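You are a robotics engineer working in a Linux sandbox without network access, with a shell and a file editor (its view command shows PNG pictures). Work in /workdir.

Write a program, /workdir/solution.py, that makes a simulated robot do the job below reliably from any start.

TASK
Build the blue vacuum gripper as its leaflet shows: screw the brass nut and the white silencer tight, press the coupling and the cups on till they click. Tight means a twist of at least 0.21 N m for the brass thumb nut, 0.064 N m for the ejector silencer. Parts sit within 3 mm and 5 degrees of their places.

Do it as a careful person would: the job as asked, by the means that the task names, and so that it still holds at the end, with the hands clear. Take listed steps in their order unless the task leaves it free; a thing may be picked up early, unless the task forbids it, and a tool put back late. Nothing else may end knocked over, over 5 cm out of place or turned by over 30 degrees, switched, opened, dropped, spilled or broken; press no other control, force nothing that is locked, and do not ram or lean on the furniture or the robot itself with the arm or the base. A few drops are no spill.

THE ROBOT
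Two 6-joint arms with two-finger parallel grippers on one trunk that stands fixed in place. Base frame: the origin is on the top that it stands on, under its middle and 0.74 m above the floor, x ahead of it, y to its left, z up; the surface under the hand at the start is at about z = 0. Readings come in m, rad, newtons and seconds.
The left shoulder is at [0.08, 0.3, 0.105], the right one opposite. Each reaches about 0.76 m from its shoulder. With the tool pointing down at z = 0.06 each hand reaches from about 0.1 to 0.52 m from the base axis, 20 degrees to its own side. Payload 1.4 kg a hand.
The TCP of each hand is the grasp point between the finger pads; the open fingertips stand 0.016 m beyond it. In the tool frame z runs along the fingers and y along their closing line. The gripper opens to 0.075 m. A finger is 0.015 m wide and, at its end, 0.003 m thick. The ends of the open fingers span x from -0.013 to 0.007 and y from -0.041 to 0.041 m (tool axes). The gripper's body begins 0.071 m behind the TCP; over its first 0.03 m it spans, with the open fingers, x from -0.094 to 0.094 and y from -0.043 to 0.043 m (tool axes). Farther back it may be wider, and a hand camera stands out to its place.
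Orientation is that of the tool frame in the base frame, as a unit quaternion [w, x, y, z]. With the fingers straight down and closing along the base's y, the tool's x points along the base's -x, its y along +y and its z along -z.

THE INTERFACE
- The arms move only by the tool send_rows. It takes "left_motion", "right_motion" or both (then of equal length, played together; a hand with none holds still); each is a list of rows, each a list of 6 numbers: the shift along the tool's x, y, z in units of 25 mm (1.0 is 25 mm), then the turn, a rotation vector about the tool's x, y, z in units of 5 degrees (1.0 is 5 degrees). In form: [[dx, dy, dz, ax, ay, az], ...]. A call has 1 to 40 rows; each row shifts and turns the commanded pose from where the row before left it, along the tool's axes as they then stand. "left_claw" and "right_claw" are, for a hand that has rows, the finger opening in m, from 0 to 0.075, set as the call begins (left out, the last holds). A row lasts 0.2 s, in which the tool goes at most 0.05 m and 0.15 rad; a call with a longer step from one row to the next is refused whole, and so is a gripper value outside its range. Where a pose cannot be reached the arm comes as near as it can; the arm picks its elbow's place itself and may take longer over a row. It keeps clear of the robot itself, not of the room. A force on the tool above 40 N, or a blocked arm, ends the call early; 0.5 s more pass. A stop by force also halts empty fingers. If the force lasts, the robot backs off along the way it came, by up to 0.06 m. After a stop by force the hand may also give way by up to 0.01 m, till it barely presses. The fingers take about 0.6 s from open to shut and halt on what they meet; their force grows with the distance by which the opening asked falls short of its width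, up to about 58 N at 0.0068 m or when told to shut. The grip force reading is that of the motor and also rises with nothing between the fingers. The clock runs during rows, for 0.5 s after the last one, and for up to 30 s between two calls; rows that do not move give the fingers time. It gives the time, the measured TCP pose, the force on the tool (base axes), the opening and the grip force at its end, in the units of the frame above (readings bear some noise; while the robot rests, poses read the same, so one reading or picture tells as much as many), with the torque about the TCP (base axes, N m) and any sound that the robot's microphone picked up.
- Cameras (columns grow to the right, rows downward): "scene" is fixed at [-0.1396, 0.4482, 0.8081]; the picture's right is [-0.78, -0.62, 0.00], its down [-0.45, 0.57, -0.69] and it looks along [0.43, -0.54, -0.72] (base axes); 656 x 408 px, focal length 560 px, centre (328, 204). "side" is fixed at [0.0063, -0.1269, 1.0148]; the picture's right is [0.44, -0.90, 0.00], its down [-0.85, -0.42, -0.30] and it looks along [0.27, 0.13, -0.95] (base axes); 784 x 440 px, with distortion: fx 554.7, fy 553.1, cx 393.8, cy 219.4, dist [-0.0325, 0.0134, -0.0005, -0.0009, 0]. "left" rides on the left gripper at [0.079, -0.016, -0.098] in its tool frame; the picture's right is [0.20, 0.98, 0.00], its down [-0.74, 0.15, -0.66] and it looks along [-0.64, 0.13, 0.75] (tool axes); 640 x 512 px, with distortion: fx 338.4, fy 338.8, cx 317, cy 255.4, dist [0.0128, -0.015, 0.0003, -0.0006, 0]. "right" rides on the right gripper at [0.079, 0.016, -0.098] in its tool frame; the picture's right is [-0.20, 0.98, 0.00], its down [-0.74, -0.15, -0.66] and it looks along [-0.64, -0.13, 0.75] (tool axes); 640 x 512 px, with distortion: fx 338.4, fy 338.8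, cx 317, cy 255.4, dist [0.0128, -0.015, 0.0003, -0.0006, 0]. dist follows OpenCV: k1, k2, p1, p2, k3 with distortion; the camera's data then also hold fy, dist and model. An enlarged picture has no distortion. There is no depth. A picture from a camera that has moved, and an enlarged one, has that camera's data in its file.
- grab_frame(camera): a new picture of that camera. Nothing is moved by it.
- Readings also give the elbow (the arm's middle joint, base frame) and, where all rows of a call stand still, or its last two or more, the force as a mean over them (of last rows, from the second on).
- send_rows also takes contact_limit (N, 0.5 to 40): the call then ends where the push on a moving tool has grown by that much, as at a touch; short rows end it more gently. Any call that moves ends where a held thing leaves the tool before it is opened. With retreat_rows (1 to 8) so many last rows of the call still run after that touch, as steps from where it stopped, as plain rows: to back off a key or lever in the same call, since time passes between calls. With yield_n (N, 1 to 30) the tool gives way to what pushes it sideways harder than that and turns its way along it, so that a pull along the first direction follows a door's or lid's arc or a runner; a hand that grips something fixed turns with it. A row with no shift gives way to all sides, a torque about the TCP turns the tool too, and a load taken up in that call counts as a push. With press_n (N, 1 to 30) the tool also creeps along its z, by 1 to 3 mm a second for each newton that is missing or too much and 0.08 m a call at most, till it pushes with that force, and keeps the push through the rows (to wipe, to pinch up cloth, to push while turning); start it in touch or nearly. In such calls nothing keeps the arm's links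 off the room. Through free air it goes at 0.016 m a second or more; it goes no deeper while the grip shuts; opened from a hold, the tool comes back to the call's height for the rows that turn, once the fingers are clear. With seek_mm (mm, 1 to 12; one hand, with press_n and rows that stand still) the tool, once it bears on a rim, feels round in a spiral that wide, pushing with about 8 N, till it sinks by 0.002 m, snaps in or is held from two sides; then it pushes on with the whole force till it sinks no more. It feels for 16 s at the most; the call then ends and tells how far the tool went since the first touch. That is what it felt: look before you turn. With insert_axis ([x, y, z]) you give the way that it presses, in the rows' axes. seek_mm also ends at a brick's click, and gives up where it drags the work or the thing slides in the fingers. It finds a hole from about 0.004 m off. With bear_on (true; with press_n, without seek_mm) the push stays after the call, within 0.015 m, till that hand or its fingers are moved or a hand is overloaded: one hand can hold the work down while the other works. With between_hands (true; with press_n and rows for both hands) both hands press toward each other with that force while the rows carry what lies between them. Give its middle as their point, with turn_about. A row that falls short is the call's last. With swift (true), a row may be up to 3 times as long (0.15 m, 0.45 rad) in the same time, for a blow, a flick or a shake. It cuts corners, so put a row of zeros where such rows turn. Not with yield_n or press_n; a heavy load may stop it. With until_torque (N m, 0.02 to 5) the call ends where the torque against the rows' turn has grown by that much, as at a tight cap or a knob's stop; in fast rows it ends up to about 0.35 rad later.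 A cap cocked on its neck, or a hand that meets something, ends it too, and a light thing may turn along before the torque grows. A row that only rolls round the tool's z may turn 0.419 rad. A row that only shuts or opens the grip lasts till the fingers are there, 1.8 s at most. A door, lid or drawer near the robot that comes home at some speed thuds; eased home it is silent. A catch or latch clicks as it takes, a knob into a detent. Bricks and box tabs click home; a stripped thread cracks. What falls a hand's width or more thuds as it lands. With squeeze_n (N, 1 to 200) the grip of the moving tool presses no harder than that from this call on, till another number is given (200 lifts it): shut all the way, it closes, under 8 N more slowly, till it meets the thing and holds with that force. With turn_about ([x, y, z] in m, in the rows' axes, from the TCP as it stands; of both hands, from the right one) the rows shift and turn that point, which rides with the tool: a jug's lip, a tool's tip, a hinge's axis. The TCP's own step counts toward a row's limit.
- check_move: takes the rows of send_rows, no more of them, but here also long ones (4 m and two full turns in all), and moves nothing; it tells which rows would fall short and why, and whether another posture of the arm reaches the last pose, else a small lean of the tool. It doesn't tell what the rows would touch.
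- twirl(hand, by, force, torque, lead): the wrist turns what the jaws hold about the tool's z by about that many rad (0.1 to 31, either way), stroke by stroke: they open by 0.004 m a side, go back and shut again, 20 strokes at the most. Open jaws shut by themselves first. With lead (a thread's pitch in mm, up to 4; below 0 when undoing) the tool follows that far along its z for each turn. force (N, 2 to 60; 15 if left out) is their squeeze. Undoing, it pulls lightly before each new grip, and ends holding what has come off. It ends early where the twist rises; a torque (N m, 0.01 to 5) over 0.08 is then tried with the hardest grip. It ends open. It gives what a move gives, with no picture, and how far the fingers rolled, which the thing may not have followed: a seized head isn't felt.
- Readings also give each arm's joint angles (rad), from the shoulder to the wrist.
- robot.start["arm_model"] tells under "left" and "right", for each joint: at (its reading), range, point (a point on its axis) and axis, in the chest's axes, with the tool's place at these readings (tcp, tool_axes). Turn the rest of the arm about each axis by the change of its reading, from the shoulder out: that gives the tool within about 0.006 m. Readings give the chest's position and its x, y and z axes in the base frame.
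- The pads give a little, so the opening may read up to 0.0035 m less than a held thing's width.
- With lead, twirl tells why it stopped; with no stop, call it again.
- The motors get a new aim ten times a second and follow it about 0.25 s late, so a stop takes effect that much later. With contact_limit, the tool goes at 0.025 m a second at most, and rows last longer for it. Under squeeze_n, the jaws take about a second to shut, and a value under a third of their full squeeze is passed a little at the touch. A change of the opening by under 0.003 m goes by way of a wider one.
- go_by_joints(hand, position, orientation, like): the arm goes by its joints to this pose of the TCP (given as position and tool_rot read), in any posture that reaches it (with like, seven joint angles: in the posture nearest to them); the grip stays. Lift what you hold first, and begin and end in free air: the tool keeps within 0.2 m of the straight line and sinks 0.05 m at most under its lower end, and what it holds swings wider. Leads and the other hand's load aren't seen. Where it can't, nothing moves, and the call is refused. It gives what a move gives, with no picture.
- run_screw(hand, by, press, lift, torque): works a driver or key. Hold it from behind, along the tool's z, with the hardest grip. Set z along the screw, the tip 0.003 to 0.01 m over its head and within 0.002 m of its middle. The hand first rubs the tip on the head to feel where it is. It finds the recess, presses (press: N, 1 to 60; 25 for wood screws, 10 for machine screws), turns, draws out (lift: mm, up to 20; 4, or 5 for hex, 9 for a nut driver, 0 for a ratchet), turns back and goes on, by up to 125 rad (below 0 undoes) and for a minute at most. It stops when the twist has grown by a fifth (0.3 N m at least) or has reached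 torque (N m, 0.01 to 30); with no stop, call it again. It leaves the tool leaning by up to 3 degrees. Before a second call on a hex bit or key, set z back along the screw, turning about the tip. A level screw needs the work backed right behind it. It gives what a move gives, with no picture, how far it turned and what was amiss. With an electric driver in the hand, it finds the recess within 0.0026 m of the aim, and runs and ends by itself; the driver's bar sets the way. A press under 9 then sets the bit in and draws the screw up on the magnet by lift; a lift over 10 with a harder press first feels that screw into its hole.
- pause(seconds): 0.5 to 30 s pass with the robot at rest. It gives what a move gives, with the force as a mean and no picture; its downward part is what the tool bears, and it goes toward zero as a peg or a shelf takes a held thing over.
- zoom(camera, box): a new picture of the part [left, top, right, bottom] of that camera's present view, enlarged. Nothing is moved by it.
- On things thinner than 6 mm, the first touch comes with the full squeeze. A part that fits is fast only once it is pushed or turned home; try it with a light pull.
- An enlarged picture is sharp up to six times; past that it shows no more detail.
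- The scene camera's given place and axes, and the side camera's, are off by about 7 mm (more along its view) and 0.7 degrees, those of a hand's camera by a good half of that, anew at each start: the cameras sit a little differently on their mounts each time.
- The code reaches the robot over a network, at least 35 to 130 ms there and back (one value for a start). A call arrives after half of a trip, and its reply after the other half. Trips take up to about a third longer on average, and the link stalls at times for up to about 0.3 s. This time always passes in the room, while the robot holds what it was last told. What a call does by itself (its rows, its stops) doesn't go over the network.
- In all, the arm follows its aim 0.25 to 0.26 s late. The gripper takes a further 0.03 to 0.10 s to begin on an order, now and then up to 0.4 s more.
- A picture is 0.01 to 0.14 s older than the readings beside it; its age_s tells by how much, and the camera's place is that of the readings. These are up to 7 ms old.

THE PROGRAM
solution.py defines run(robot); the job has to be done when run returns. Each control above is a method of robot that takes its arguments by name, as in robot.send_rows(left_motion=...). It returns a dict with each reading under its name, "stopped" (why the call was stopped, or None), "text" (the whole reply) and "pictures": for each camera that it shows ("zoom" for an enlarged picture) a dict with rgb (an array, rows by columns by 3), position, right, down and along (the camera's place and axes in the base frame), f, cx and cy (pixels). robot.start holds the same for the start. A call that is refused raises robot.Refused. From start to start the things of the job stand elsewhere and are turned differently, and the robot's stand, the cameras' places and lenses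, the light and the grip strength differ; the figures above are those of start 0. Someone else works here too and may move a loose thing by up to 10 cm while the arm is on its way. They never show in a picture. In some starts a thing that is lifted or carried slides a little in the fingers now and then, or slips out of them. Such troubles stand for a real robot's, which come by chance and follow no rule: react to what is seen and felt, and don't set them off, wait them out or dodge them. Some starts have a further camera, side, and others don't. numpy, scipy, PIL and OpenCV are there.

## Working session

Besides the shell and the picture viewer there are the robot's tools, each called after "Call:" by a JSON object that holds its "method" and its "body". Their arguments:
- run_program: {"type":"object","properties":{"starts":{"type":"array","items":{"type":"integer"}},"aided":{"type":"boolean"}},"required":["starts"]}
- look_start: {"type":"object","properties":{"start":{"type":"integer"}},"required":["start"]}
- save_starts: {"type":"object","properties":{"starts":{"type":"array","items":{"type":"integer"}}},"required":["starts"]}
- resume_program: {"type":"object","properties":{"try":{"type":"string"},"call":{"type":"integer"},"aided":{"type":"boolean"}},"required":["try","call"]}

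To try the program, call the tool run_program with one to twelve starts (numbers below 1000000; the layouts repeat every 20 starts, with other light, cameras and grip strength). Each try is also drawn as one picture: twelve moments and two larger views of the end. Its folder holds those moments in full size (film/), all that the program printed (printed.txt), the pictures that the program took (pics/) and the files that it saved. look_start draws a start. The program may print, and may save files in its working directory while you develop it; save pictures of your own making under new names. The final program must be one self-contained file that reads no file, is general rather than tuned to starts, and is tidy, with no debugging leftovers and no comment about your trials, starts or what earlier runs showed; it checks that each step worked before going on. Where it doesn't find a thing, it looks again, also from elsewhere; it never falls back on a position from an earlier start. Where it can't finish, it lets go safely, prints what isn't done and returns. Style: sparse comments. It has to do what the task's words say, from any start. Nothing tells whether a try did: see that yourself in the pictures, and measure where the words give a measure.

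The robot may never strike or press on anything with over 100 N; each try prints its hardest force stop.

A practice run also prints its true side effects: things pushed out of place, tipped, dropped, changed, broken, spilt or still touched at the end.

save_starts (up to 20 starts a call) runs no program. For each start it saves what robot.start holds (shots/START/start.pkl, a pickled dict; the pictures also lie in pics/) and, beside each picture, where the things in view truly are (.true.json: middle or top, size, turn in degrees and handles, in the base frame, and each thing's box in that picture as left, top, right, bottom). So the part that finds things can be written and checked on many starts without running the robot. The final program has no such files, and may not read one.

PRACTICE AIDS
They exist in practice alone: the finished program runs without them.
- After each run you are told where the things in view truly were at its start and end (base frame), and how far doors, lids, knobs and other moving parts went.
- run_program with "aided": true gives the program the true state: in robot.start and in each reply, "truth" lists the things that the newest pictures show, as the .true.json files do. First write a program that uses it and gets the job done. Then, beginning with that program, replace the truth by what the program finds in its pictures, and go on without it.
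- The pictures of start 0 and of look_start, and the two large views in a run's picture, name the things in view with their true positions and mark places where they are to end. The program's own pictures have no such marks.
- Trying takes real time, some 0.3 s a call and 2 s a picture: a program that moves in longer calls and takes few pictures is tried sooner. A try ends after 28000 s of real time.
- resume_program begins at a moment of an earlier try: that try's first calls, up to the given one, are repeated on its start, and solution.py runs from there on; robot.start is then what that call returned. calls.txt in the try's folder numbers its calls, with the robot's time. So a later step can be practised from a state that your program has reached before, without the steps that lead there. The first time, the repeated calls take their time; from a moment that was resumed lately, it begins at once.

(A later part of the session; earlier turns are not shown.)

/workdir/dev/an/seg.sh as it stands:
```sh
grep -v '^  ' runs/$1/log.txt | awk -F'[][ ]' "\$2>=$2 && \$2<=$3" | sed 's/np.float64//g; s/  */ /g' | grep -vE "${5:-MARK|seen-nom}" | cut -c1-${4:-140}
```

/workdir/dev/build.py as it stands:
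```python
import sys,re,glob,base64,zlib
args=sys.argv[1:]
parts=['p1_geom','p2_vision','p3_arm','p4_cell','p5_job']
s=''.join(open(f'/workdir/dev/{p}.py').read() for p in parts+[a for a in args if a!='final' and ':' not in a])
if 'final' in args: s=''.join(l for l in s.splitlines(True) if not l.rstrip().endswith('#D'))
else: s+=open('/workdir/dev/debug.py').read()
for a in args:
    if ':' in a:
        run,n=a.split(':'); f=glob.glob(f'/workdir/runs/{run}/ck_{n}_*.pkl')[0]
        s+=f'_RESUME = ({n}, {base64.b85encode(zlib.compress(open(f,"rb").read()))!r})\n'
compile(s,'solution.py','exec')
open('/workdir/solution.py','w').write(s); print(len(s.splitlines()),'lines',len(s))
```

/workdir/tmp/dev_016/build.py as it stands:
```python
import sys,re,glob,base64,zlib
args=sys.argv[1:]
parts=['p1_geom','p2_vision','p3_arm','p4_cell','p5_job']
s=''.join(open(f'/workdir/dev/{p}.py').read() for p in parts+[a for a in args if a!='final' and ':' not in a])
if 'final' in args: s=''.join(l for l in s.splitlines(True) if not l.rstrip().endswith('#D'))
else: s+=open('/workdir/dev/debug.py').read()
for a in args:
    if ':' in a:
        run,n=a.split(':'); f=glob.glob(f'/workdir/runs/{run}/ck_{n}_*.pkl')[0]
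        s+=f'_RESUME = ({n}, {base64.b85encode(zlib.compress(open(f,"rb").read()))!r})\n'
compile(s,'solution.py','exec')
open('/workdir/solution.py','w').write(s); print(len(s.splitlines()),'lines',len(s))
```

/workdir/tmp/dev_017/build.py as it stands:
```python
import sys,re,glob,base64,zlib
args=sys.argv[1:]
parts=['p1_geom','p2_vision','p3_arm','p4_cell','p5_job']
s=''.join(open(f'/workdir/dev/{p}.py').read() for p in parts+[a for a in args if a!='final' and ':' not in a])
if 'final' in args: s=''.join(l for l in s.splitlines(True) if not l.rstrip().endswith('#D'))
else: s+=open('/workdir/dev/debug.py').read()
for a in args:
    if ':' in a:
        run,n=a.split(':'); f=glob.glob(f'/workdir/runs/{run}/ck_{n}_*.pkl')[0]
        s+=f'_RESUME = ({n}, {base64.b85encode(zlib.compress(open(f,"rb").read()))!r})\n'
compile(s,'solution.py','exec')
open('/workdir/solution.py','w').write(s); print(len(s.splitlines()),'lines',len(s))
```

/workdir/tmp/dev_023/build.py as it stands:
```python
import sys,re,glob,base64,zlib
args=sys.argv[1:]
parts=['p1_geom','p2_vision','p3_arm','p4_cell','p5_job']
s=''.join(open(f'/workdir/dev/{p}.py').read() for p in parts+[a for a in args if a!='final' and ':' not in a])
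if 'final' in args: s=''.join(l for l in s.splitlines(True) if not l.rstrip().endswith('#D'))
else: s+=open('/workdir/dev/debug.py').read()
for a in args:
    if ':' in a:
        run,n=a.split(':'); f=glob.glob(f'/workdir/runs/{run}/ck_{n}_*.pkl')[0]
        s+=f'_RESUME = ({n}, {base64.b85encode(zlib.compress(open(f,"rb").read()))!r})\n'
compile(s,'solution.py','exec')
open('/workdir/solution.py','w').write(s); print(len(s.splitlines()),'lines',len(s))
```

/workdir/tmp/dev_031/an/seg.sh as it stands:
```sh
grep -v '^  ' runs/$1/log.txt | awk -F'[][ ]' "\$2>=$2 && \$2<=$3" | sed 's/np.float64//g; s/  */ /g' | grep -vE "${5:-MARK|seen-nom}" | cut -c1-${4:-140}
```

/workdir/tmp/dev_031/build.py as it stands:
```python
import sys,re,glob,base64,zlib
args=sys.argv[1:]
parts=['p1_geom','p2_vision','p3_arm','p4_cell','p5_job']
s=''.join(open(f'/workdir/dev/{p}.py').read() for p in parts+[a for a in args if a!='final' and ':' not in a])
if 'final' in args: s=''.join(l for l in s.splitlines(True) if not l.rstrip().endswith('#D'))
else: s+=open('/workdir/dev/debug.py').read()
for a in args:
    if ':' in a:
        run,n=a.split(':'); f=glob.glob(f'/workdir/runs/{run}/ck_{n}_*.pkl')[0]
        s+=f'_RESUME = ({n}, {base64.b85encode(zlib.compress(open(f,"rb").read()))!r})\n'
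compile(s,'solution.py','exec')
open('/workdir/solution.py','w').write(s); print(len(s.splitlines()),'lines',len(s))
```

```bash
cd /workdir; ls dev; grep -l DROP dev/x*.py; cat $(grep -l DROP dev/x*.py | tail -1) | head -50; for r in $(grep -l "TROUBLE the right arm was stopped.*left the tool" runs/0[23]*/log.txt); do echo $r; grep -B4 "TROUBLE the right arm was stopped.*left the tool" $r | cut -c1-110 | head -5; done | tail -40
```

```text
an
at.py
build.py
cam0.py
dbg.py
debug.py
e1.py
e2.py
e3.py
e4.py
ed.py
fit0.py
kin0.py
p1_geom.py
p2_vision.py
p3_arm.py
p4_cell.py
p5_job.py
pick.py
sheet.py
x1.py
x2.py
x3.py
x4.py
x5.py
dev/x4.py


_go = Bench.go
_drop = dict(rng=None, done=set())
def go(self, arm, goal, opening=None):
    if _drop['rng'] is None: _drop['rng'] = np.random.default_rng(int(abs(arm.robot.start['right_position'][0]) * 1e5 + abs(arm.robot.start['left_position'][1]) * 1e7))
    rng = _drop['rng']
    if arm.held is None or arm.held.name in _drop['done'] or not reachable(goal):
        return _go(self, arm, goal, opening)
    _drop['done'].add(arm.held.name)
    way = self.route(arm, goal, arm.width)
    path = np.concatenate([arm.sweep(a, b, 0.02) for a, b in zip([arm.q] + way, way)])
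    path = path[:1 + int(rng.uniform(0, 0.85) * len(path))]
    arm.follow(path)
    note('DROP', arm.held.name, apply(arm.tool(), arm.held.middle), 'body', self.body[:3, 3])
    arm.robot.send_rows(**{arm.side + '_motion': [STILL] * 3, arm.side + '_claw': min(arm.width + 0.005, 0.075)})
    arm.shut(28)
    raise Trouble('the held thing left the tool')
Bench.go = go
_complete = Job.complete
def complete(self, name):
    try: _complete(self, name)
    except Trouble as t:
        note('GAVE UP', name, t); self.started, self.setbacks = None, 0
        self.fitted += [Thing(name, SHAPES[name], s) for s in self.free_seats(name)]
Job.complete = complete
_finish = Job.finish
def finish(self, arm):
    if not PART[self.started.name].twist: return _finish(self, arm)
    self.turn(arm, arm.held.pose, -np.arange(15) * 8 * DEG, LEAD, push=2.0, touching=True)
    self.release(arm); self.fitted.append(self.started); self.started, self.setbacks, self.barred = None, 0, []
Job.finish = finish
runs/026_start39/log.txt
  [218 #122]   shut 28 w 55.8 25.9 F [-1.48  0.03 -0.18]
  [220 #123]   moved 3 [-0.6 -0.2 -6.   5.2 11.7 -0.3] F [-0.5 -0.1 -1.9] M [-0.02 -0.07 -0.01] w 56.3 None
[220 #124] held plate [np.float64(0.1), np.float64(0.33), np.float64(0.31), np.float64(0.29), np.float64(0.3)]
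  [220 #124] travel right 3 [ 338.9 -156.7  106.7]mm
[224 #125] TROUBLE the right arm was stopped: stopped in row 1 (right hand): the held thing left the tool; the
runs/027_start0/log.txt
  [503 #211]   moved 3 [-0.1  0.4 -2.1  3.8  0.5  0. ] F [ 0.5  0.4 -2.4] M [ 0.06 -0.03 -0.04] w 10.7 None
[503 #212] held stem [np.float64(0.82)] 89 [30.4  0.   6. ]mm [-0.6  0.  -0.2 -0.1 -2.4 -0.7] axis [-986.7    
  [503 #212] travel right 3 [201.9 -42.8  32.7]mm
  [505 #213]   moved 2 [-0.   1.1  0.5 -2.1 -1.7  1.9] F [ 0.  -0.3 -1.4] M [ 0.02 -0.05  0.01] w 0.4 None
[506 #214] TROUBLE the right arm was stopped: stopped in row 1 (right hand): the held thing left the tool; the
runs/027_start7/log.txt
[298 #168] in tool [-0.2  0.   1.4 -0.5 -2.3  1.3]
  [300 #169]   shut 28 w 28.9 26.2 F [0.44 0.91 1.09]
  [301 #170]   moved 3 [ -0.5  -2.3  -7.5 -10.5   7.3  -0.1] F [ 0.3  0.4 -3.6] M [ 0.11 -0.02 -0.03] w 28.9 N
[301 #171] held nut [np.float64(0.87)] 75 [ 0.9 -0.1 22.2]mm [ 0.6 -0.1 -0.1 -2.4  1.  -0. ] axis [ 1.3 -2.4]
[304 #172] TROUBLE the right arm was stopped: stopped in row 8 (right hand): the held thing left the tool; the
runs/030_start127/log.txt
  [224 #123]   shut 28 w 56.2 28.8 F [-0.98  0.19 -0.16]
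  [225 #124]   moved 3 [-0.1  0.2 -6.1  1.7  6.   2.5] F [ 0.1  0.  -3.4] M [ 0.01 -0.04  0.01] w 56.2 None
[225 #125] held plate [np.float64(0.74)] 160 [ 1.1 -0.  16.4]mm [ 0.5 -0.   0.   0.9 -1.8 -1.7] axis [5.3 0.9]
  [225 #125] travel right 3 [ 289.8 -154.2  102.9]mm
[228 #126] TROUBLE the right arm was stopped: stopped in row 5 (right hand): the held thing left the tool; the
runs/031_start145/log.txt
  [252 #142]   shut 28 w 55.5 27 F [-3.3  0.7 -0.3]
  [253 #143]   moved 3 [-2.3 -0.2 -4.8  2.1 18.7 -0.4] F [-7.7  1.  -2.5] M [-0.02 -0.03  0.02] w 55.5 None
[253 #144] held plate [0.7, 0.8, 0.8] 2 172 [ 3.3 -0.  18.4]mm [ 1.6 -0.   0.5 -4.  -0.1 -4.5] axis [-173.    
  [253 #144] travel right 2 [339.8 -55.9 105.6]mm
[256 #145] TROUBLE the right arm was stopped: stopped in row 11 (right hand): the held thing left the tool; th
runs/033_start148/log.txt
  [349 #147]   eased [ 0.3  1.6 -0.5 -0.8 -0.4  0.8] F [-0.4  0.1  1. ] e [-6.3  2.5 -4.6  2.9 -0.3 -5.5] None
  [351 #148]   eased [ 0.1  0.3 -0.1 -0.3 -0.8  3.6] F [-0.5  0.3 -0.6] e [-1.2  0.4 -0.8  1.2  0.3  2.4] None
[351 #148] in tool [-0.3 -0.  -0.1  0.9  0.   3.6]
  [353 #149]   shut 28 w 55.7 26.2 F [-410.  400. -410.]mm
[355 #150] TROUBLE the right arm was stopped: stopped in row 3 (right hand): the held thing left the tool; the
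```

```bash
cd /workdir; sed -i 's/rng.uniform(0, 0.85)/rng.uniform(0, 0.7)/' dev/x4.py; python dev/build.py x4; df -h /workdir | tail -1; du -sh runs
```

```text
2112 lines 107737
/dev/vda        252G  7.6G   74G  10% /
5.7G	runs
```

Call:
{"method": "run_program", "body": {"starts": [300,301,302,303,304,305,306,307,308,309]}}

```text
start 300: the program ran to its end; ended at 1443 s after 585 calls; force stops 0; side effects: none; picture: runs/034_start300/film.png
truly, at the start (base frame, m): cup stem middle [0.329, 0.22, 0.024], turned -32.0 degrees; cup stem middle [0.233, 0.092, 0.024], turned 35.0 degrees; cup stem middle [0.248, 0.187, 0.024], turned -68.0 degrees; cup stem middle [0.238, 0.01, 0.024], turned 177.0 degrees; clamp plate middle [0.411, -0.278, 0.005], turned -31.0 degrees; brass thumb nut middle [0.128, 0.021, 0.008], turned 23.0 degrees; ejector silencer middle [0.252, -0.095, 0.015], turned -82.0 degrees; hose coupling middle [0.294, -0.238, 0.012], turned 178.0 degrees; suction cup middle [0.437, -0.023, 0.012], turned 27.0 degrees; suction cup middle [0.463, -0.087, 0.012], turned 170.0 degrees; suction cup middle [0.154, -0.104, 0.012], turned 117.0 degrees; suction cup middle [0.466, -0.143, 0.012], turned -65.0 degrees; blue pump head middle [0.36, 0.32, 0.013], turned -90.0 degrees; inlet filter middle [0.465, 0.33, 0.02], turned -90.0 degrees; valve plate middle [0.36, 0.408, 0.005], turned -90.0 degrees; pump diaphragm middle [0.468, 0.405, 0.007], turned -90.0 degrees
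truly, at the end (base frame, m): cup stem middle [0.357, -0.1, 0.056], turned -61.0 degrees; cup stem middle [0.323, -0.01, 0.056], turned 124.0 degrees; cup stem middle [0.357, -0.01, 0.056], turned 21.0 degrees; cup stem middle [0.323, -0.1, 0.056], turned 157.0 degrees; clamp plate middle [0.34, -0.055, 0.054], turned 90.0 degrees; brass thumb nut middle [0.34, -0.055, 0.073], turned -31.0 degrees; ejector silencer middle [0.34, -0.141, 0.065], turned -178.0 degrees; hose coupling middle [0.342, -0.025, 0.066], turned -171.0 degrees; suction cup middle [0.357, -0.01, 0.083], turned -89.0 degrees; suction cup middle [0.323, -0.1, 0.083], turned 34.0 degrees; suction cup middle [0.323, -0.01, 0.083], turned -153.0 degrees; suction cup middle [0.357, -0.1, 0.083], turned -170.0 degrees; green lens middle [0.17, -0.455, 0.028], turned -90.0 degrees; red bulb middle [0.08, -0.455, 0.014], turned -90.0 degrees; black thumb nut middle [0.235, 0.465, 0.008], turned -90.0 degrees; black thumb nut middle [0.235, 0.408, 0.008], turned -90.0 degrees
The gripper is built.

start 301: the program ran to its end; ended at 1700 s after 616 calls; force stops 0; side effects: none; picture: runs/034_start301/film.png
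truly, at the start (base frame, m): cup stem middle [0.205, -0.112, 0.024], turned 174.0 degrees; cup stem middle [0.436, -0.037, 0.024], turned -81.0 degrees; cup stem middle [0.208, -0.061, 0.024], turned 56.0 degrees; cup stem middle [0.257, -0.055, 0.024], turned 90.0 degrees; clamp plate middle [0.379, -0.27, 0.005], turned 1.0 degrees; brass thumb nut middle [0.339, -0.192, 0.008], turned -87.0 degrees; ejector silencer middle [0.127, 0.049, 0.015], turned 127.0 degrees; hose coupling middle [0.449, 0.016, 0.012], turned -44.0 degrees; suction cup middle [0.199, 0.045, 0.012], turned -56.0 degrees; suction cup middle [0.315, 0.243, 0.012], turned 94.0 degrees; suction cup middle [0.346, -0.342, 0.012], turned -74.0 degrees; suction cup middle [0.307, 0.076, 0.012], turned -100.0 degrees; blue pump head middle [0.36, 0.32, 0.013], turned -90.0 degrees; inlet filter middle [0.465, 0.33, 0.02], turned -90.0 degrees; valve plate middle [0.36, 0.408, 0.005], turned -90.0 degrees; pump diaphragm middle [0.468, 0.405, 0.007], turned -90.0 degrees
truly, at the end (base frame, m): cup stem middle [0.323, -0.01, 0.056], turned -156.0 degrees; cup stem middle [0.357, -0.1, 0.056], turned 54.0 degrees; cup stem middle [0.323, -0.1, 0.056], turned 69.0 degrees; cup stem middle [0.357, -0.01, 0.056], turned 113.0 degrees; clamp plate middle [0.402, -0.156, 0.011], turned 87.0 degrees; brass thumb nut middle [0.34, -0.055, 0.052], turned -31.0 degrees; ejector silencer middle [0.34, -0.141, 0.065], turned 162.0 degrees; hose coupling middle [0.34, 0.031, 0.059], turned -63.0 degrees; suction cup middle [0.323, -0.1, 0.083], turned -162.0 degrees; suction cup middle [0.323, -0.01, 0.083], turned -178.0 degrees; suction cup middle [0.357, -0.1, 0.083], turned -75.0 degrees; suction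 cup middle [0.319, 0.034, 0.056], turned -122.0 degrees; green lens middle [0.17, -0.455, 0.028], turned -90.0 degrees; red bulb middle [0.08, -0.455, 0.014], turned -90.0 degrees; terminal housing middle [0.11, -0.545, 0.026], turned -90.0 degrees; top cover middle [0.21, -0.555, 0.008], turned -90.0 degrees
The gripper is built.

start 302: the program ran to its end; ended at 1034 s after 465 calls; force stops 0; side effects: none; picture: runs/034_start302/film.png
truly, at the start (base frame, m): cup stem middle [0.255, 0.024, 0.024], turned 11.0 degrees; cup stem middle [0.419, -0.21, 0.024], turned 85.0 degrees; cup stem middle [0.165, 0.063, 0.024], turned -93.0 degrees; cup stem middle [0.228, 0.067, 0.024], turned -43.0 degrees; clamp plate middle [0.344, -0.261, 0.005], turned 72.0 degrees; brass thumb nut middle [0.147, -0.196, 0.008], turned 41.0 degrees; ejector silencer middle [0.125, -0.014, 0.015], turned 90.0 degrees; hose coupling middle [0.472, -0.247, 0.012], turned -95.0 degrees; suction cup middle [0.298, 0.178, 0.012], turned 39.0 degrees; suction cup middle [0.454, -0.12, 0.012], turned -171.0 degrees; suction cup middle [0.235, -0.077, 0.012], turned -151.0 degrees; suction cup middle [0.54, -0.258, 0.012], turned -173.0 degrees; blue pump head middle [0.36, 0.32, 0.013], turned -90.0 degrees; inlet filter middle [0.465, 0.33, 0.02], turned -90.0 degrees; valve plate middle [0.36, 0.408, 0.005], turned -90.0 degrees; pump diaphragm middle [0.468, 0.405, 0.007], turned -90.0 degrees
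truly, at the end (base frame, m): cup stem middle [0.357, -0.01, 0.056], turned -23.0 degrees; cup stem middle [0.323, -0.1, 0.056], turned 115.0 degrees; cup stem middle [0.357, -0.1, 0.056], turned -109.0 degrees; cup stem middle [0.323, -0.01, 0.056], turned -120.0 degrees; clamp plate middle [0.339, -0.054, 0.054], turned 90.0 degrees; brass thumb nut middle [0.34, -0.055, 0.073], turned 49.0 degrees; ejector silencer middle [0.34, -0.141, 0.065], turned -7.0 degrees; hose coupling middle [0.34, 0.031, 0.06], turned 71.0 degrees; suction cup middle [0.357, -0.01, 0.083], turned 39.0 degrees; suction cup middle [0.323, -0.01, 0.083], turned -122.0 degrees; suction cup middle [0.323, -0.1, 0.083], turned 123.0 degrees; suction cup middle [0.357, -0.1, 0.083], turned 126.0 degrees; green lens middle [0.17, -0.455, 0.028], turned -90.0 degrees; red bulb middle [0.08, -0.455, 0.014], turned -90.0 degrees; terminal housing middle [0.11, -0.545, 0.026], turned -90.0 degrees; top cover middle [0.21, -0.555, 0.008], turned -90.0 degrees
The gripper is built.

start 303: the program ran to its end; ended at 820 s after 302 calls; force stops 0; side effects: none; picture: runs/034_start303/film.png
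truly, at the start (base frame, m): cup stem middle [0.13, -0.19, 0.024], turned -62.0 degrees; cup stem middle [0.032, -0.147, 0.008], turned 58.0 degrees; cup stem middle [0.432, 0.094, 0.024], turned -82.0 degrees; cup stem middle [0.103, 0.02, 0.024], turned 150.0 degrees; clamp plate middle [0.209, -0.394, 0.005], turned -8.0 degrees; brass thumb nut middle [0.244, 0.125, 0.008], turned 97.0 degrees; ejector silencer middle [0.386, 0.038, 0.015], turned 167.0 degrees; hose coupling middle [0.136, -0.104, 0.012], turned -157.0 degrees; suction cup middle [0.345, 0.149, 0.012], turned -79.0 degrees; suction cup middle [0.17, 0.066, 0.012], turned 150.0 degrees; suction cup middle [0.199, -0.315, 0.012], turned -143.0 degrees; suction cup middle [0.274, -0.321, 0.012], turned 39.0 degrees; pump diaphragm middle [0.368, 0.305, 0.007], turned -90.0 degrees; inlet filter middle [0.365, 0.23, 0.02], turned -90.0 degrees; vacuum gripper leaflet middle [0.491, -0.216, 0.133], turned -89.0 degrees; valve plate middle [0.26, 0.308, 0.005], turned -90.0 degrees
truly, at the end (base frame, m): cup stem middle [0.223, -0.2, 0.056], turned 57.0 degrees; cup stem middle [0.257, -0.2, 0.056], turned -79.0 degrees; cup stem middle [0.257, -0.11, 0.056], turned 169.0 degrees; cup stem middle [0.223, -0.11, 0.056], turned 100.0 degrees; clamp plate middle [0.24, -0.155, 0.06], turned 90.0 degrees; brass thumb nut middle [0.244, 0.125, 0.008], turned 97.0 degrees; ejector silencer middle [0.386, 0.038, 0.015], turned 167.0 degrees; hose coupling middle [0.264, -0.179, 0.052], turned 179.0 degrees; suction cup middle [0.345, 0.149, 0.012], turned -79.0 degrees; suction cup middle [0.17, 0.066, 0.012], turned 150.0 degrees; suction cup middle [0.199, -0.315, 0.012], turned -143.0 degrees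; suction cup middle [0.274, -0.321, 0.012], turned 39.0 degrees; link pipe middle [0.135, 0.475, 0.013], turned -90.0 degrees; pump drive middle [0.24, 0.475, 0.05], turned -90.0 degrees; green lens middle [0.07, -0.555, 0.028], turned -90.0 degrees; valve plate middle [0.26, 0.308, 0.005], turned -90.0 degrees
While clearing up: there is no place for the plate.
While clearing up: there is no place for the plate.
The gripper is built.

start 304: the program ran to its end; ended at 1705 s after 691 calls; force stops 0; side effects: none; picture: runs/034_start304/film.png
truly, at the start (base frame, m): cup stem middle [0.463, 0.123, 0.024], turned 160.0 degrees; cup stem middle [0.27, 0.088, 0.024], turned 68.0 degrees; cup stem middle [0.18, -0.216, 0.024], turned -136.0 degrees; cup stem middle [0.48, -0.063, 0.024], turned -135.0 degrees; clamp plate middle [0.332, -0.426, 0.005], turned -45.0 degrees; brass thumb nut middle [0.16, -0.133, 0.008], turned 108.0 degrees; ejector silencer middle [0.312, -0.022, 0.015], turned 55.0 degrees; hose coupling middle [0.441, -0.038, 0.012], turned 92.0 degrees; suction cup middle [0.222, -0.154, 0.012], turned -169.0 degrees; suction cup middle [0.437, -0.305, 0.012], turned -57.0 degrees; suction cup middle [0.454, -0.21, 0.012], turned -137.0 degrees; suction cup middle [0.186, -0.025, 0.012], turned -95.0 degrees; valve plate middle [0.36, 0.308, 0.005], turned -90.0 degrees; inlet filter middle [0.465, 0.23, 0.02], turned -90.0 degrees; pump diaphragm middle [0.468, 0.305, 0.007], turned -90.0 degrees; blue pump head middle [0.36, 0.22, 0.013], turned -90.0 degrees
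truly, at the end (base frame, m): cup stem middle [0.324, -0.11, 0.056], turned 124.0 degrees; cup stem middle [0.357, -0.2, 0.056], turned -66.0 degrees; cup stem middle [0.357, -0.11, 0.056], turned -78.0 degrees; cup stem middle [0.323, -0.2, 0.056], turned 63.0 degrees; clamp plate middle [0.34, -0.156, 0.054], turned 90.0 degrees; brass thumb nut middle [0.34, -0.155, 0.073], turned 96.0 degrees; ejector silencer middle [0.349, -0.133, 0.073], turned 69.0 degrees; hose coupling middle [0.34, -0.069, 0.059], turned 66.0 degrees; suction cup middle [0.323, -0.2, 0.083], turned -56.0 degrees; suction cup middle [0.324, -0.11, 0.083], turned -58.0 degrees; suction cup middle [0.357, -0.2, 0.083], turned 162.0 degrees; suction cup middle [0.357, -0.11, 0.083], turned -154.0 degrees; green lens middle [0.17, -0.555, 0.028], turned -90.0 degrees; black thumb nut middle [0.235, 0.365, 0.008], turned -90.0 degrees; black thumb nut middle [0.235, 0.308, 0.008], turned -90.0 degrees; red bulb middle [0.08, -0.555, 0.014], turned -90.0 degrees
The gripper is built.

start 305: the program ran to its end; ended at 1013 s after 466 calls; force stops 0; side effects: none; picture: runs/034_start305/film.png
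truly, at the start (base frame, m): cup stem middle [0.297, 0.108, 0.024], turned -174.0 degrees; cup stem middle [0.308, -0.211, 0.024], turned 110.0 degrees; cup stem middle [0.19, -0.048, 0.024], turned -176.0 degrees; cup stem middle [0.387, 0.223, 0.024], turned -35.0 degrees; clamp plate middle [0.461, -0.349, 0.005], turned -94.0 degrees; brass thumb nut middle [0.223, -0.263, 0.008], turned 86.0 degrees; ejector silencer middle [0.153, -0.069, 0.015], turned 112.0 degrees; hose coupling middle [0.314, -0.263, 0.012], turned -174.0 degrees; suction cup middle [0.234, -0.003, 0.012], turned 101.0 degrees; suction cup middle [0.466, -0.019, 0.012], turned 9.0 degrees; suction cup middle [0.372, -0.208, 0.012], turned 5.0 degrees; suction cup middle [0.129, -0.167, 0.012], turned 71.0 degrees; blue pump head middle [0.36, 0.32, 0.013], turned -90.0 degrees; inlet filter middle [0.465, 0.33, 0.02], turned -90.0 degrees; valve plate middle [0.36, 0.408, 0.005], turned -90.0 degrees; pump diaphragm middle [0.468, 0.405, 0.007], turned -90.0 degrees
truly, at the end (base frame, m): cup stem middle [0.323, -0.01, 0.056], turned 171.0 degrees; cup stem middle [0.323, -0.1, 0.056], turned 156.0 degrees; cup stem middle [0.357, -0.1, 0.056], turned -174.0 degrees; cup stem middle [0.357, -0.01, 0.056], turned 11.0 degrees; clamp plate middle [0.34, -0.055, 0.054], turned -90.0 degrees; brass thumb nut middle [0.34, -0.056, 0.066], turned -62.0 degrees; ejector silencer middle [0.34, -0.141, 0.065], turned 53.0 degrees; hose coupling middle [0.34, 0.031, 0.059], turned 16.0 degrees; suction cup middle [0.323, -0.01, 0.083], turned -165.0 degrees; suction cup middle [0.357, -0.01, 0.083], turned 133.0 degrees; suction cup middle [0.323, -0.1, 0.083], turned -40.0 degrees; suction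 cup middle [0.357, -0.1, 0.083], turned 28.0 degrees; green lens middle [0.17, -0.455, 0.028], turned -90.0 degrees; black thumb nut middle [0.235, 0.408, 0.008], turned -90.0 degrees; red bulb middle [0.08, -0.455, 0.014], turned -90.0 degrees; black thumb nut middle [0.235, 0.465, 0.008], turned -90.0 degrees
The gripper is built.

start 306: the program ran to its end; ended at 1101 s after 461 calls; force stops 0; side effects: none; picture: runs/034_start306/film.png
truly, at the start (base frame, m): cup stem middle [0.18, -0.017, 0.024], turned -132.0 degrees; cup stem middle [0.209, 0.11, 0.024], turned 84.0 degrees; cup stem middle [0.292, 0.16, 0.024], turned -66.0 degrees; cup stem middle [0.182, -0.09, 0.024], turned -40.0 degrees; clamp plate middle [0.236, -0.344, 0.005], turned 150.0 degrees; brass thumb nut middle [0.078, -0.167, 0.008], turned 103.0 degrees; ejector silencer middle [0.201, -0.205, 0.015], turned 33.0 degrees; hose coupling middle [0.41, -0.096, 0.012], turned 16.0 degrees; suction cup middle [0.407, 0.05, 0.012], turned -54.0 degrees; suction cup middle [0.192, -0.142, 0.012], turned 161.0 degrees; suction cup middle [0.123, -0.044, 0.012], turned -127.0 degrees; suction cup middle [0.386, -0.336, 0.012], turned -172.0 degrees; inlet filter middle [0.415, 0.28, 0.02], turned -90.0 degrees; pump diaphragm middle [0.418, 0.355, 0.007], turned -90.0 degrees; blue pump head middle [0.31, 0.27, 0.013], turned -90.0 degrees; valve plate middle [0.31, 0.358, 0.005], turned -90.0 degrees
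truly, at the end (base frame, m): cup stem middle [0.273, -0.15, 0.056], turned 144.0 degrees; cup stem middle [0.273, -0.06, 0.056], turned -20.0 degrees; cup stem middle [0.307, -0.06, 0.056], turned -6.0 degrees; cup stem middle [0.307, -0.15, 0.056], turned -18.0 degrees; clamp plate middle [0.29, -0.105, 0.054], turned 90.0 degrees; brass thumb nut middle [0.29, -0.105, 0.073], turned 121.0 degrees; ejector silencer middle [0.29, -0.191, 0.065], turned -130.0 degrees; hose coupling middle [0.29, -0.019, 0.059], turned -31.0 degrees; suction cup middle [0.273, -0.15, 0.083], turned 37.0 degrees; suction cup middle [0.307, -0.06, 0.083], turned -1.0 degrees; suction cup middle [0.273, -0.06, 0.083], turned -161.0 degrees; suction cup middle [0.307, -0.15, 0.083], turned -126.0 degrees; green lens middle [0.12, -0.505, 0.028], turned -90.0 degrees; black thumb nut middle [0.185, 0.358, 0.008], turned -90.0 degrees; link pipe middle [0.185, 0.525, 0.013], turned -90.0 degrees; pump drive middle [0.29, 0.525, 0.05], turned -90.0 degrees
The gripper is built.

start 307: the program ran to its end; ended at 1557 s after 599 calls; force stops 0; side effects: none; picture: runs/034_start307/film.png
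truly, at the start (base frame, m): cup stem middle [0.379, -0.074, 0.024], turned 148.0 degrees; cup stem middle [0.203, -0.317, 0.024], turned 23.0 degrees; cup stem middle [0.193, -0.059, 0.024], turned 158.0 degrees; cup stem middle [0.158, -0.213, 0.024], turned 168.0 degrees; clamp plate middle [0.365, -0.329, 0.005], turned -30.0 degrees; brass thumb nut middle [0.246, 0.018, 0.008], turned 108.0 degrees; ejector silencer middle [0.273, -0.349, 0.015], turned 31.0 degrees; hose coupling middle [0.197, -0.182, 0.012], turned -33.0 degrees; suction cup middle [0.205, -0.122, 0.012], turned 88.0 degrees; suction cup middle [0.113, -0.1, 0.012], turned 44.0 degrees; suction cup middle [0.045, -0.116, 0.012], turned 134.0 degrees; suction cup middle [0.303, -0.467, 0.012], turned 100.0 degrees; pump diaphragm middle [0.418, 0.305, 0.007], turned -90.0 degrees; inlet filter middle [0.415, 0.23, 0.02], turned -90.0 degrees; valve plate middle [0.31, 0.308, 0.005], turned -90.0 degrees; blue pump head middle [0.31, 0.22, 0.013], turned -90.0 degrees
truly, at the end (base frame, m): cup stem middle [0.273, -0.11, 0.056], turned 73.0 degrees; cup stem middle [0.307, -0.11, 0.056], turned 114.0 degrees; cup stem middle [0.273, -0.2, 0.056], turned 129.0 degrees; cup stem middle [0.307, -0.2, 0.056], turned -176.0 degrees; clamp plate middle [0.289, -0.155, 0.054], turned 90.0 degrees; brass thumb nut middle [0.584, 0.256, 0.015], turned 11.0 degrees; ejector silencer middle [0.29, -0.241, 0.065], turned -2.0 degrees; hose coupling middle [0.19, -0.079, 0.008], turned -20.0 degrees; suction cup middle [0.307, -0.11, 0.083], turned 72.0 degrees; suction cup middle [0.273, -0.2, 0.083], turned -1.0 degrees; suction cup middle [0.307, -0.2, 0.083], turned 104.0 degrees; suction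 cup middle [0.273, -0.11, 0.083], turned 100.0 degrees; link pipe middle [0.185, 0.475, 0.013], turned -90.0 degrees; black thumb nut middle [0.185, 0.365, 0.008], turned -90.0 degrees; green lens middle [0.12, -0.555, 0.028], turned -90.0 degrees; pump drive middle [0.29, 0.475, 0.05], turned -90.0 degrees
The gripper is built.

start 308: the program ran to its end; ended at 2325 s after 1035 calls; force stops 0; side effects: none; picture: runs/034_start308/film.png
truly, at the start (base frame, m): cup stem middle [0.473, 0.132, 0.024], turned 150.0 degrees; cup stem middle [0.085, -0.151, 0.024], turned -138.0 degrees; cup stem middle [0.311, 0.121, 0.024], turned 137.0 degrees; cup stem middle [0.429, -0.265, 0.024], turned -61.0 degrees; clamp plate middle [0.282, -0.41, 0.005], turned -109.0 degrees; brass thumb nut middle [0.137, -0.2, 0.008], turned 74.0 degrees; ejector silencer middle [0.22, -0.313, 0.015], turned -12.0 degrees; hose coupling middle [0.159, -0.38, 0.012], turned 158.0 degrees; suction cup middle [0.226, 0.119, 0.012], turned 40.0 degrees; suction cup middle [0.335, -0.29, 0.012], turned -143.0 degrees; suction cup middle [0.162, -0.08, 0.012], turned 106.0 degrees; suction cup middle [0.192, -0.024, 0.012], turned 7.0 degrees; pump diaphragm middle [0.418, 0.305, 0.007], turned -90.0 degrees; inlet filter middle [0.415, 0.23, 0.02], turned -90.0 degrees; valve plate middle [0.31, 0.308, 0.005], turned -90.0 degrees; blue pump head middle [0.31, 0.22, 0.013], turned -90.0 degrees
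truly, at the end (base frame, m): cup stem middle [0.307, -0.2, 0.056], turned 107.0 degrees; cup stem middle [0.273, -0.11, 0.056], turned -138.0 degrees; cup stem middle [0.307, -0.11, 0.056], turned -133.0 degrees; cup stem middle [0.319, -0.251, 0.008], turned -11.0 degrees; clamp plate middle [0.29, -0.156, 0.054], turned 90.0 degrees; brass thumb nut middle [0.29, -0.155, 0.073], turned 133.0 degrees; ejector silencer middle [0.29, -0.241, 0.065], turned 55.0 degrees; hose coupling middle [0.29, -0.069, 0.059], turned -139.0 degrees; suction cup middle [0.273, -0.11, 0.083], turned 70.0 degrees; suction cup middle [0.19, -0.207, 0.012], turned -144.0 degrees; suction cup middle [0.307, -0.11, 0.083], turned 28.0 degrees; suction cup middle [0.307, -0.2, 0.083], turned 22.0 degrees; link pipe middle [0.185, 0.475, 0.013], turned -90.0 degrees; black thumb nut middle [0.185, 0.365, 0.008], turned -90.0 degrees; pump drive middle [0.29, 0.475, 0.05], turned -90.0 degrees; green lens middle [0.12, -0.555, 0.028], turned -90.0 degrees
The gripper is built.

start 309: the program ran to its end; ended at 2450 s after 858 calls; force stops 0; side effects: none; picture: runs/034_start309/film.png
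truly, at the start (base frame, m): cup stem middle [0.207, 0.027, 0.024], turned 155.0 degrees; cup stem middle [0.439, 0.061, 0.024], turned 12.0 degrees; cup stem middle [0.439, 0.251, 0.024], turned -22.0 degrees; cup stem middle [0.361, -0.189, 0.024], turned -59.0 degrees; clamp plate middle [0.358, -0.368, 0.005], turned 74.0 degrees; brass thumb nut middle [0.388, 0.234, 0.008], turned 158.0 degrees; ejector silencer middle [0.475, 0.146, 0.015], turned 124.0 degrees; hose coupling middle [0.166, -0.127, 0.012], turned -92.0 degrees; suction cup middle [0.479, -0.067, 0.012], turned -149.0 degrees; suction cup middle [0.309, -0.227, 0.012], turned -110.0 degrees; suction cup middle [0.238, -0.169, 0.012], turned -58.0 degrees; suction cup middle [0.45, -0.166, 0.012], turned -140.0 degrees; blue pump head middle [0.36, 0.32, 0.013], turned -90.0 degrees; inlet filter middle [0.465, 0.33, 0.02], turned -90.0 degrees; valve plate middle [0.36, 0.408, 0.005], turned -90.0 degrees; pump diaphragm middle [0.468, 0.405, 0.007], turned -90.0 degrees
truly, at the end (base frame, m): cup stem middle [0.357, -0.1, 0.056], turned 93.0 degrees; cup stem middle [0.357, -0.01, 0.056], turned -19.0 degrees; cup stem middle [0.323, -0.01, 0.056], turned -130.0 degrees; cup stem middle [0.323, -0.1, 0.056], turned -125.0 degrees; clamp plate middle [0.34, -0.054, 0.054], turned 90.0 degrees; brass thumb nut middle [0.34, -0.054, 0.066], turned -42.0 degrees; ejector silencer middle [0.319, 0.021, 0.053], turned -164.0 degrees; hose coupling middle [0.34, 0.031, 0.059], turned -98.0 degrees; suction cup middle [0.357, -0.01, 0.083], turned -75.0 degrees; suction cup middle [0.323, -0.01, 0.083], turned -158.0 degrees; suction cup middle [0.323, -0.1, 0.083], turned -177.0 degrees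; suction cup middle [0.357, -0.1, 0.083], turned 130.0 degrees; green lens middle [0.17, -0.455, 0.028], turned -90.0 degrees; red bulb middle [0.08, -0.455, 0.014], turned -90.0 degrees; black thumb nut middle [0.235, 0.408, 0.008], turned -90.0 degrees; terminal housing middle [0.11, -0.545, 0.026], turned -90.0 degrees
The gripper is built.
```

```bash
cd /workdir; python dev/build.py; for s in 300 301 302 303 304 305 306 307 308 309; do echo "== $s"; grep -E "DROP|GAVE UP|TROUBLE|Traceback" runs/034_start$s/log.txt | grep -v "TROUBLE the held thing left" | sed -E 's/ body \[.*//; s/TROUBLE the //' | cut -c1-75 | awk '{k=$3 $4 $5 $6 $7; if(k==p){n++} else {if(n)printf " x%d", n+1; n=0; printf "; %s",$0}; p=k} END{print ""}' | tr -s ' '; done
```

```text
2080 lines 106168
== 300
; [111 #40] DROP stem [239. 9.2 60.2]mm; [338 #150] plate is not where it was seen; [365 #163] DROP plate [ 433.4 -307.8 70. ]mm; [400 #182] right arm was stopped: stopped in row 14 (right hand): the held ; [482 #223] DROP nut [130.4 21.2 72. ]mm; [558 #259] DROP silencer [255.5 -92.3 89.2]mm; [649 #299] DROP coupling [337.9 -44.3 115.5]mm; [811 #347] coupling was not found x3; [1100 #429] GAVE UP coupling the coupling was not found; [1130 #441] DROP cup [400.3 -39.3 107.5]mm; [1310 #527] cup is not where it was seen; [1342 #543] cup needs another grip
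== 301
; [110 #41] DROP stem [258.6 -53.8 70.2]mm; [389 #169] DROP plate [ 367.5 -126.7 96.6]mm; [418 #178] plate is not where it was seen x8; [675 #234] GAVE UP plate the plate is not where it was seen; [714 #244] DROP nut [ 315.8 -169.9 103.5]mm; [798 #279] DROP silencer [148.7 45.8 82.9]mm; [817 #288] silencer is not where it was seen; [903 #319] DROP coupling [429.7 15.1 69.6]mm; [1074 #391] DROP cup [323.7 33.4 105. ]mm; [1453 #533] cup was not found x3; [1694 #615] GAVE UP cup the cup was not found
== 302
; [131 #49] DROP stem [288.1 -16.4 88.6]mm; [274 #126] stem is not where it was seen; [413 #178] DROP plate [ 341.2 -261. 66.4]mm; [486 #217] DROP nut [ 148.1 -190.5 56.5]mm; [561 #253] DROP silencer [128.2 -8.4 64.5]mm; [636 #290] DROP coupling [ 456.8 -216.3 105.8]mm; [690 #308] coupling needs another grip x2; [858 #372] DROP cup [258.9 -79.4 88.9]mm
== 303
; [138 #50] DROP stem [ 162. -185.5 74.4]mm; [481 #178] stem needs another grip; [558 #203] stem did not stay in its place; [659 #242] DROP plate [ 209.8 -395.6 68.7]mm; [786 #297] plate would not go into its place; [786 #297] TROUBLE there is no place for the plate x7; [786 #297] GAVE UP plate there is no place for the plate; [786 #297] TROUBLE there is no place for the plate x9; [786 #297] GAVE UP nut there is no place for the plate; [786 #297] TROUBLE there is no place for the plate x9; [786 #297] GAVE UP silencer there is no place for the plate; [786 #297] TROUBLE there is no place for the plate x9; [786 #297] GAVE UP coupling there is no place for the plate; [786 #297] TROUBLE there is no place for the plate x9; [786 #297] GAVE UP cup there is no place for the plate
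== 304
; [108 #40] DROP stem [476.3 -64.2 67.7]mm; [307 #126] fingers missed the stem x3; [524 #211] right arm was stopped: stopped in row 7 (right hand): the held t; [580 #242] nut is not where it was seen; [607 #254] DROP nut [217.4 -99. 85.4]mm; [683 #290] DROP silencer [ 340.5 -115.5 120.7]mm; [821 #333] silencer was not found x3; [1070 #407] GAVE UP silencer the silencer was not found; [1095 #417] DROP coupling [382.7 -66.2 73.9]mm; [1229 #462] coupling was not found; [1320 #493] TROUBLE no hand can take the coupling; [1352 #499] coupling needs another grip; [1435 #533] DROP cup [ 299.9 -186.8 109.7]mm; [1552 #598] cup would not go into its place
== 305
; [164 #54] DROP stem [305.9 -93.6 89.6]mm; [169 #57] right arm was stopped: stopped in row 4 (right hand): the held th; [324 #133] stem needs another grip; [372 #146] fingers missed the stem; [471 #186] DROP plate [ 426.3 -197.2 80.7]mm; [549 #227] DROP nut [ 266.4 -239. 89.4]mm; [626 #264] DROP silencer [159. -75.2 48.6]mm; [699 #305] DROP coupling [ 324.8 -243.3 80.8]mm; [835 #369] DROP cup [241.7 -15.9 84.2]mm
== 306
; [180 #57] DROP stem [222.8 -71.5 81.6]mm; [442 #167] DROP plate [ 296.7 -241.7 97.2]mm; [467 #176] plate needs another grip; [562 #215] DROP nut [ 99.4 -161.1 78.5]mm; [648 #251] DROP silencer [ 235.5 -196.7 80. ]mm; [737 #289] DROP coupling [397.8 -81.1 71.8]mm; [812 #330] DROP cup [ 265.2 -140.6 107.8]mm
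== 307
; [96 #39] DROP stem [322.4 -93.7 84.4]mm; [299 #144] DROP plate [ 365.2 -327.4 92.6]mm; [379 #185] DROP nut [283.8 -63.1 96.7]mm; [527 #226] nut was not found x3; [790 #303] GAVE UP nut the nut was not found; [819 #315] DROP silencer [ 274.4 -351.2 60.8]mm; [887 #352] DROP coupling [ 254. -110.8 110.3]mm; [1010 #392] coupling was not found x2; [1224 #451] coupling is not where it was seen; [1350 #491] coupling was not found; [1350 #491] GAVE UP coupling the coupling was not found; [1376 #502] DROP cup [ 228.8 -145. 89.3]mm
== 308
; [180 #58] DROP stem [ 357.6 -242.7 80.7]mm; [392 #150] fingers missed the stem x2; [485 #176] stem is not where it was seen; [566 #195] fingers missed the stem; [718 #234] stem was not found x2; [878 #272] GAVE UP stem the stem was not found; [909 #282] DROP plate [ 294.3 -310.9 84.7]mm; [1004 #323] DROP nut [ 195. -197.4 89.7]mm; [1080 #358] DROP silencer [ 221.8 -315.3 64. ]mm; [1096 #369] silencer is not where it was seen; [1164 #401] DROP coupling [ 220.7 -352.8 108.1]mm; [1233 #443] DROP cup [ 332.2 -260.1 87.1]mm; [1346 #508] cup would not go into its place x11; [2268 #1016] GAVE UP cup the cup would not go into its place
== 309
; [163 #50] DROP stem [ 359.6 -123. 92.6]mm; [240 #72] stem is not where it was seen x4; [861 #260] fingers missed the stem x4; [1136 #342] stem was not found; [1434 #440] DROP plate [ 376.7 -326.8 41.4]mm; [1525 #483] DROP nut [294.9 -15.4 98.9]mm; [1620 #522] DROP silencer [334.9 7.4 115.5]mm; [1732 #565] silencer was not found x3; [2006 #649] GAVE UP silencer the silencer was not found; [2029 #660] DROP coupling [226.6 -35.6 92.3]mm; [2120 #705] DROP cup [444. -95. 88.7]mm; [2167 #724] cup needs another grip
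```

```bash
cd /workdir; sh dev/an/seg.sh 034_start303 130 565 150 'eased|moved|observe|peck|press|align|seen-|body |travel' | head -70
```

```text
[132 #46] in tool [ 1.1 -0.8 0.6 1.2 1.5 -4.4]
[136 #49] held stem [0.82, 0.8, 0.82] 2 72 [ 1.8 0. 39.9]mm [-0.2 0. 0.2 0.1 5.4 -0. ] axis [-6.9 0.1]
[143 #54] TROUBLE the held thing left the tool
[144 #55] MARK stem
[146 #57] PLAN stem direct [100.8 19.1 23.5]mm right 3.3 tilt 0 None
[156 #59] part stem [0.71, 0.2] 101 [99.7 21.3 1.7]mm [-1.1 2.3 1.7 4.3 13.7 -0. ]
[167 #63] in tool [-0.1 -0.4 -0.6 2.7 -0.7 -1. ]
[170 #66] held stem [0.69, 0.69, 0.69] 2 53 [ 1.2 0. 38.8]mm [ 0.6 0. 0.3 0.7 6. -0. ] axis [-3.8 0.7]
[176 #70] held stem [0.65, 0.69, 0.69] 2 54 [ 1.2 0.1 38.6]mm [ 0. 0.1 -0.1 0.4 -3.9 0. ] axis [0.09 1.17]
[180 #72] held stem [0.68, 0.74, 0.74] 2 58 [ 1.2 0.1 38.7]mm [ 0. -0. 0.1 -0.1 2.9 -0. ] axis [-2.9 1.1]
[189 #78] INSPECT stem [0.74 0.75 0.75 0.4 ] 100 height -0.778 was 0
[189 #78] MARK stem
[189 #78] PLAN stem direct [431.7 93.7 23.5]mm left 4.9 tilt 10 None
[201 #83] part stem [0.79, 0.19] 115 [428.5 91.4 -1.6]mm [-3.2 -2.4 -1.6 1.7 11. -0. ]
[209 #87] in tool [-0.5 -1. -1.2 6.1 -2.4 -1.7]
[213 #90] held stem [0.26, 0.85, 0.85] 2 62 [ 4. -0.1 35.9]mm [ -1.4 -0.1 -1.5 0.6 -14. -0.1] axis [-157.5 0.6]
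[222 #93] held stem [0.84, 0.85, 0.85] 2 62 [ 4. -0.1 35.8]mm [-0. 0. -0. -2.7 -1.5 0.4] axis [-155.9 -2.2]
[225 #95] held stem [0.79, 0.83, 0.83] 2 60 [ 4.3 -0.1 35.5]mm [ 0.28 -0.02 -0.31 0.09 -1.02 -0.01] axis [-154.9 -2.1]
[235 #101] INSPECT stem [0.77 0.76 0.77 0.43] 105 height 0.624 was 1.01
[235 #101] MARK stem
[235 #101] PLAN stem shifting [ 130.1 -205.7 7.8]mm right 9.3 tilt 14 [ 108.6 -146.1 11.6]mm
[275 #105] part stem [0.81, 0.31] 136 [ 150.6 -193.5 11.9]mm [ 0.4 0.7 0.3 -0.2 0.2 32.4]
[288 #108] in tool [-1. -0.6 1.3 1.5 0.5 5.6]
[291 #111] held stem [0.6, 0.75, 0.75] 2 41 [-32.5 0.2 5.6]mm [-0.6 0.2 -0. 0.1 30.9 -0.2] axis [951.6 -0.2]
[299 #115] held stem [0.8, 0.78, 0.8] 2 44 [-32.5 0. 5.6]mm [ 0. -0.1 -0.1 -1.1 -1.7 3.5] axis [951.1 3.4]
[306 #119] MARK stem
[306 #119] PLAN stem direct [ 119.9 -166.4 7.8]mm right 17.3 tilt 37 None
[313 #122] part stem [0.67, 0.29, 0.67, 0.23, 0.28, 0.21] 95 [ 106.1 -146.8 11.7]mm [-2.1 -0.5 0.1 -1.4 -1. 43.9]
[325 #126] in tool [-1. -0. 0.6 7.4 -3.8 -0.9]
[329 #129] held stem [0.78, 0.84, 0.84] 2 43 [-26.8 0.1 28.6]mm [-0.6 0.1 0. 0.6 3. 1.2] axis [885.1 1.3]
[336 #132] held stem [0.67, 0.61, 0.67] 2 34 [-26.8 0.2 28.4]mm [ 0.01 0.1 -0.23 0.53 -0.61 1.01] axis [885.4 2.5]
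[340 #134] held stem [0.66, 0.63, 0.66] 2 33 [-26.7 0.2 28.3]mm [ 0.09 0.05 -0.12 0.19 1.47 0.35] axis [884.7 2.9]
[346 #136] stir stem miss [ 0.3 -2.8 10.7]mm F [-1.9 1.5 3.2] 
[358 #141] held stem [0.67, 0.71, 0.71] 2 36 [-26.5 0.1 28.2]mm [ 0.2 -0.1 -0. -0.3 2.9 -0.6] axis [883.3 2.2]
[367 #144] stir stem miss [-0.9 -1. 4.7]mm F [-300. -300. -500.]mm 
[376 #151] INSPECT stem [0.68 0.49 0.7 0.53] 67 height -0.277 was 0
[376 #151] MARK stem
[376 #151] PLAN stem shifting [ 30.5 -148.2 7.8]mm left 10.6 tilt 10 [ 114.2 -188.6 11.6]mm
[421 #156] part stem [0.33, 0.17, 0.21, 0.25, 0.75, 0.27] 113 [ 35.7 -169.9 13.5]mm [ -6.4 -1.6 1.9 8.6 4. -151.2]
[434 #161] in tool [ -1.9 -3.3 -0.2 5.4 -14.1 -4. ]
[437 #164] held stem [0.22, 0.23, 0.22] 28 31 [ -2.3 -23.4 10.4]mm [-0.12 0.08 0.08 0.54 -0. -0.62] axis [ 0.6 1000. ]
[449 #168] held stem [0.27, 0.2, 0.27] 28 41 [ -2.1 -23.4 10.3]mm [ 0.15 0.11 -0.01 -0.06 -0. -0.9 ] axis [ 0.9 1000. ]
[464 #172] MARK stem
[464 #172] PLAN stem direct [ 121.2 -166.9 7.8]mm right 19.1 tilt 38 None
[481 #177] part stem [0.79, 0.15] 124 [ 117.2 -189.8 11.8]mm [ 2. -0.5 0.2 3.8 -0.8 52.7]
[481 #178] TROUBLE the stem needs another grip
[481 #178] MARK stem
[481 #178] PLAN stem direct [ 122. -167.1 8.1]mm right 13.8 tilt 37 None
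[496 #182] part stem [0.76, 0.29] 116 [ 117.1 -189.7 11.4]mm [-0. 0.1 -0.3 3.1 -0.7 -0.8]
[507 #185] in tool [ 0.6 0.1 0.1 1.9 -1.1 3.2]
[510 #188] held stem [0.1, 0.18, 0.1] 28 12 [25.7 -0.1 26.6]mm [ 0.5 -0.07 -0.07 -0.3 0.41 0.56] axis [-882.8 -0.6]
[529 #193] held stem [0.33, 0.33, 0.33] 28 38 [25.2 -0.2 26.6]mm [ 0. -0.2 -0.1 -1.3 -9.4 2.5] axis [-878.2 -2.8]
[538 #195] held stem [0.2, 0.22, 0.2] 28 22 [25.1 -0. 26.6]mm [-0.1 -0. -0.1 0.1 9.9 -0.2] axis [-887.2 0.2]
[554 #201] INSPECT stem [0.2 0.21 0.19 0.24 0.19 0.2 0.2 0.23] 21 height -0.0709 was 0
[558 #203] INSPECT stem [0.21 0.2 0.17 0.18 0.16 0.18 0.16 0.2 ] 24 height -0.85 was 0
[558 #203] TROUBLE the stem did not stay in its place
[558 #203] MARK stem
```

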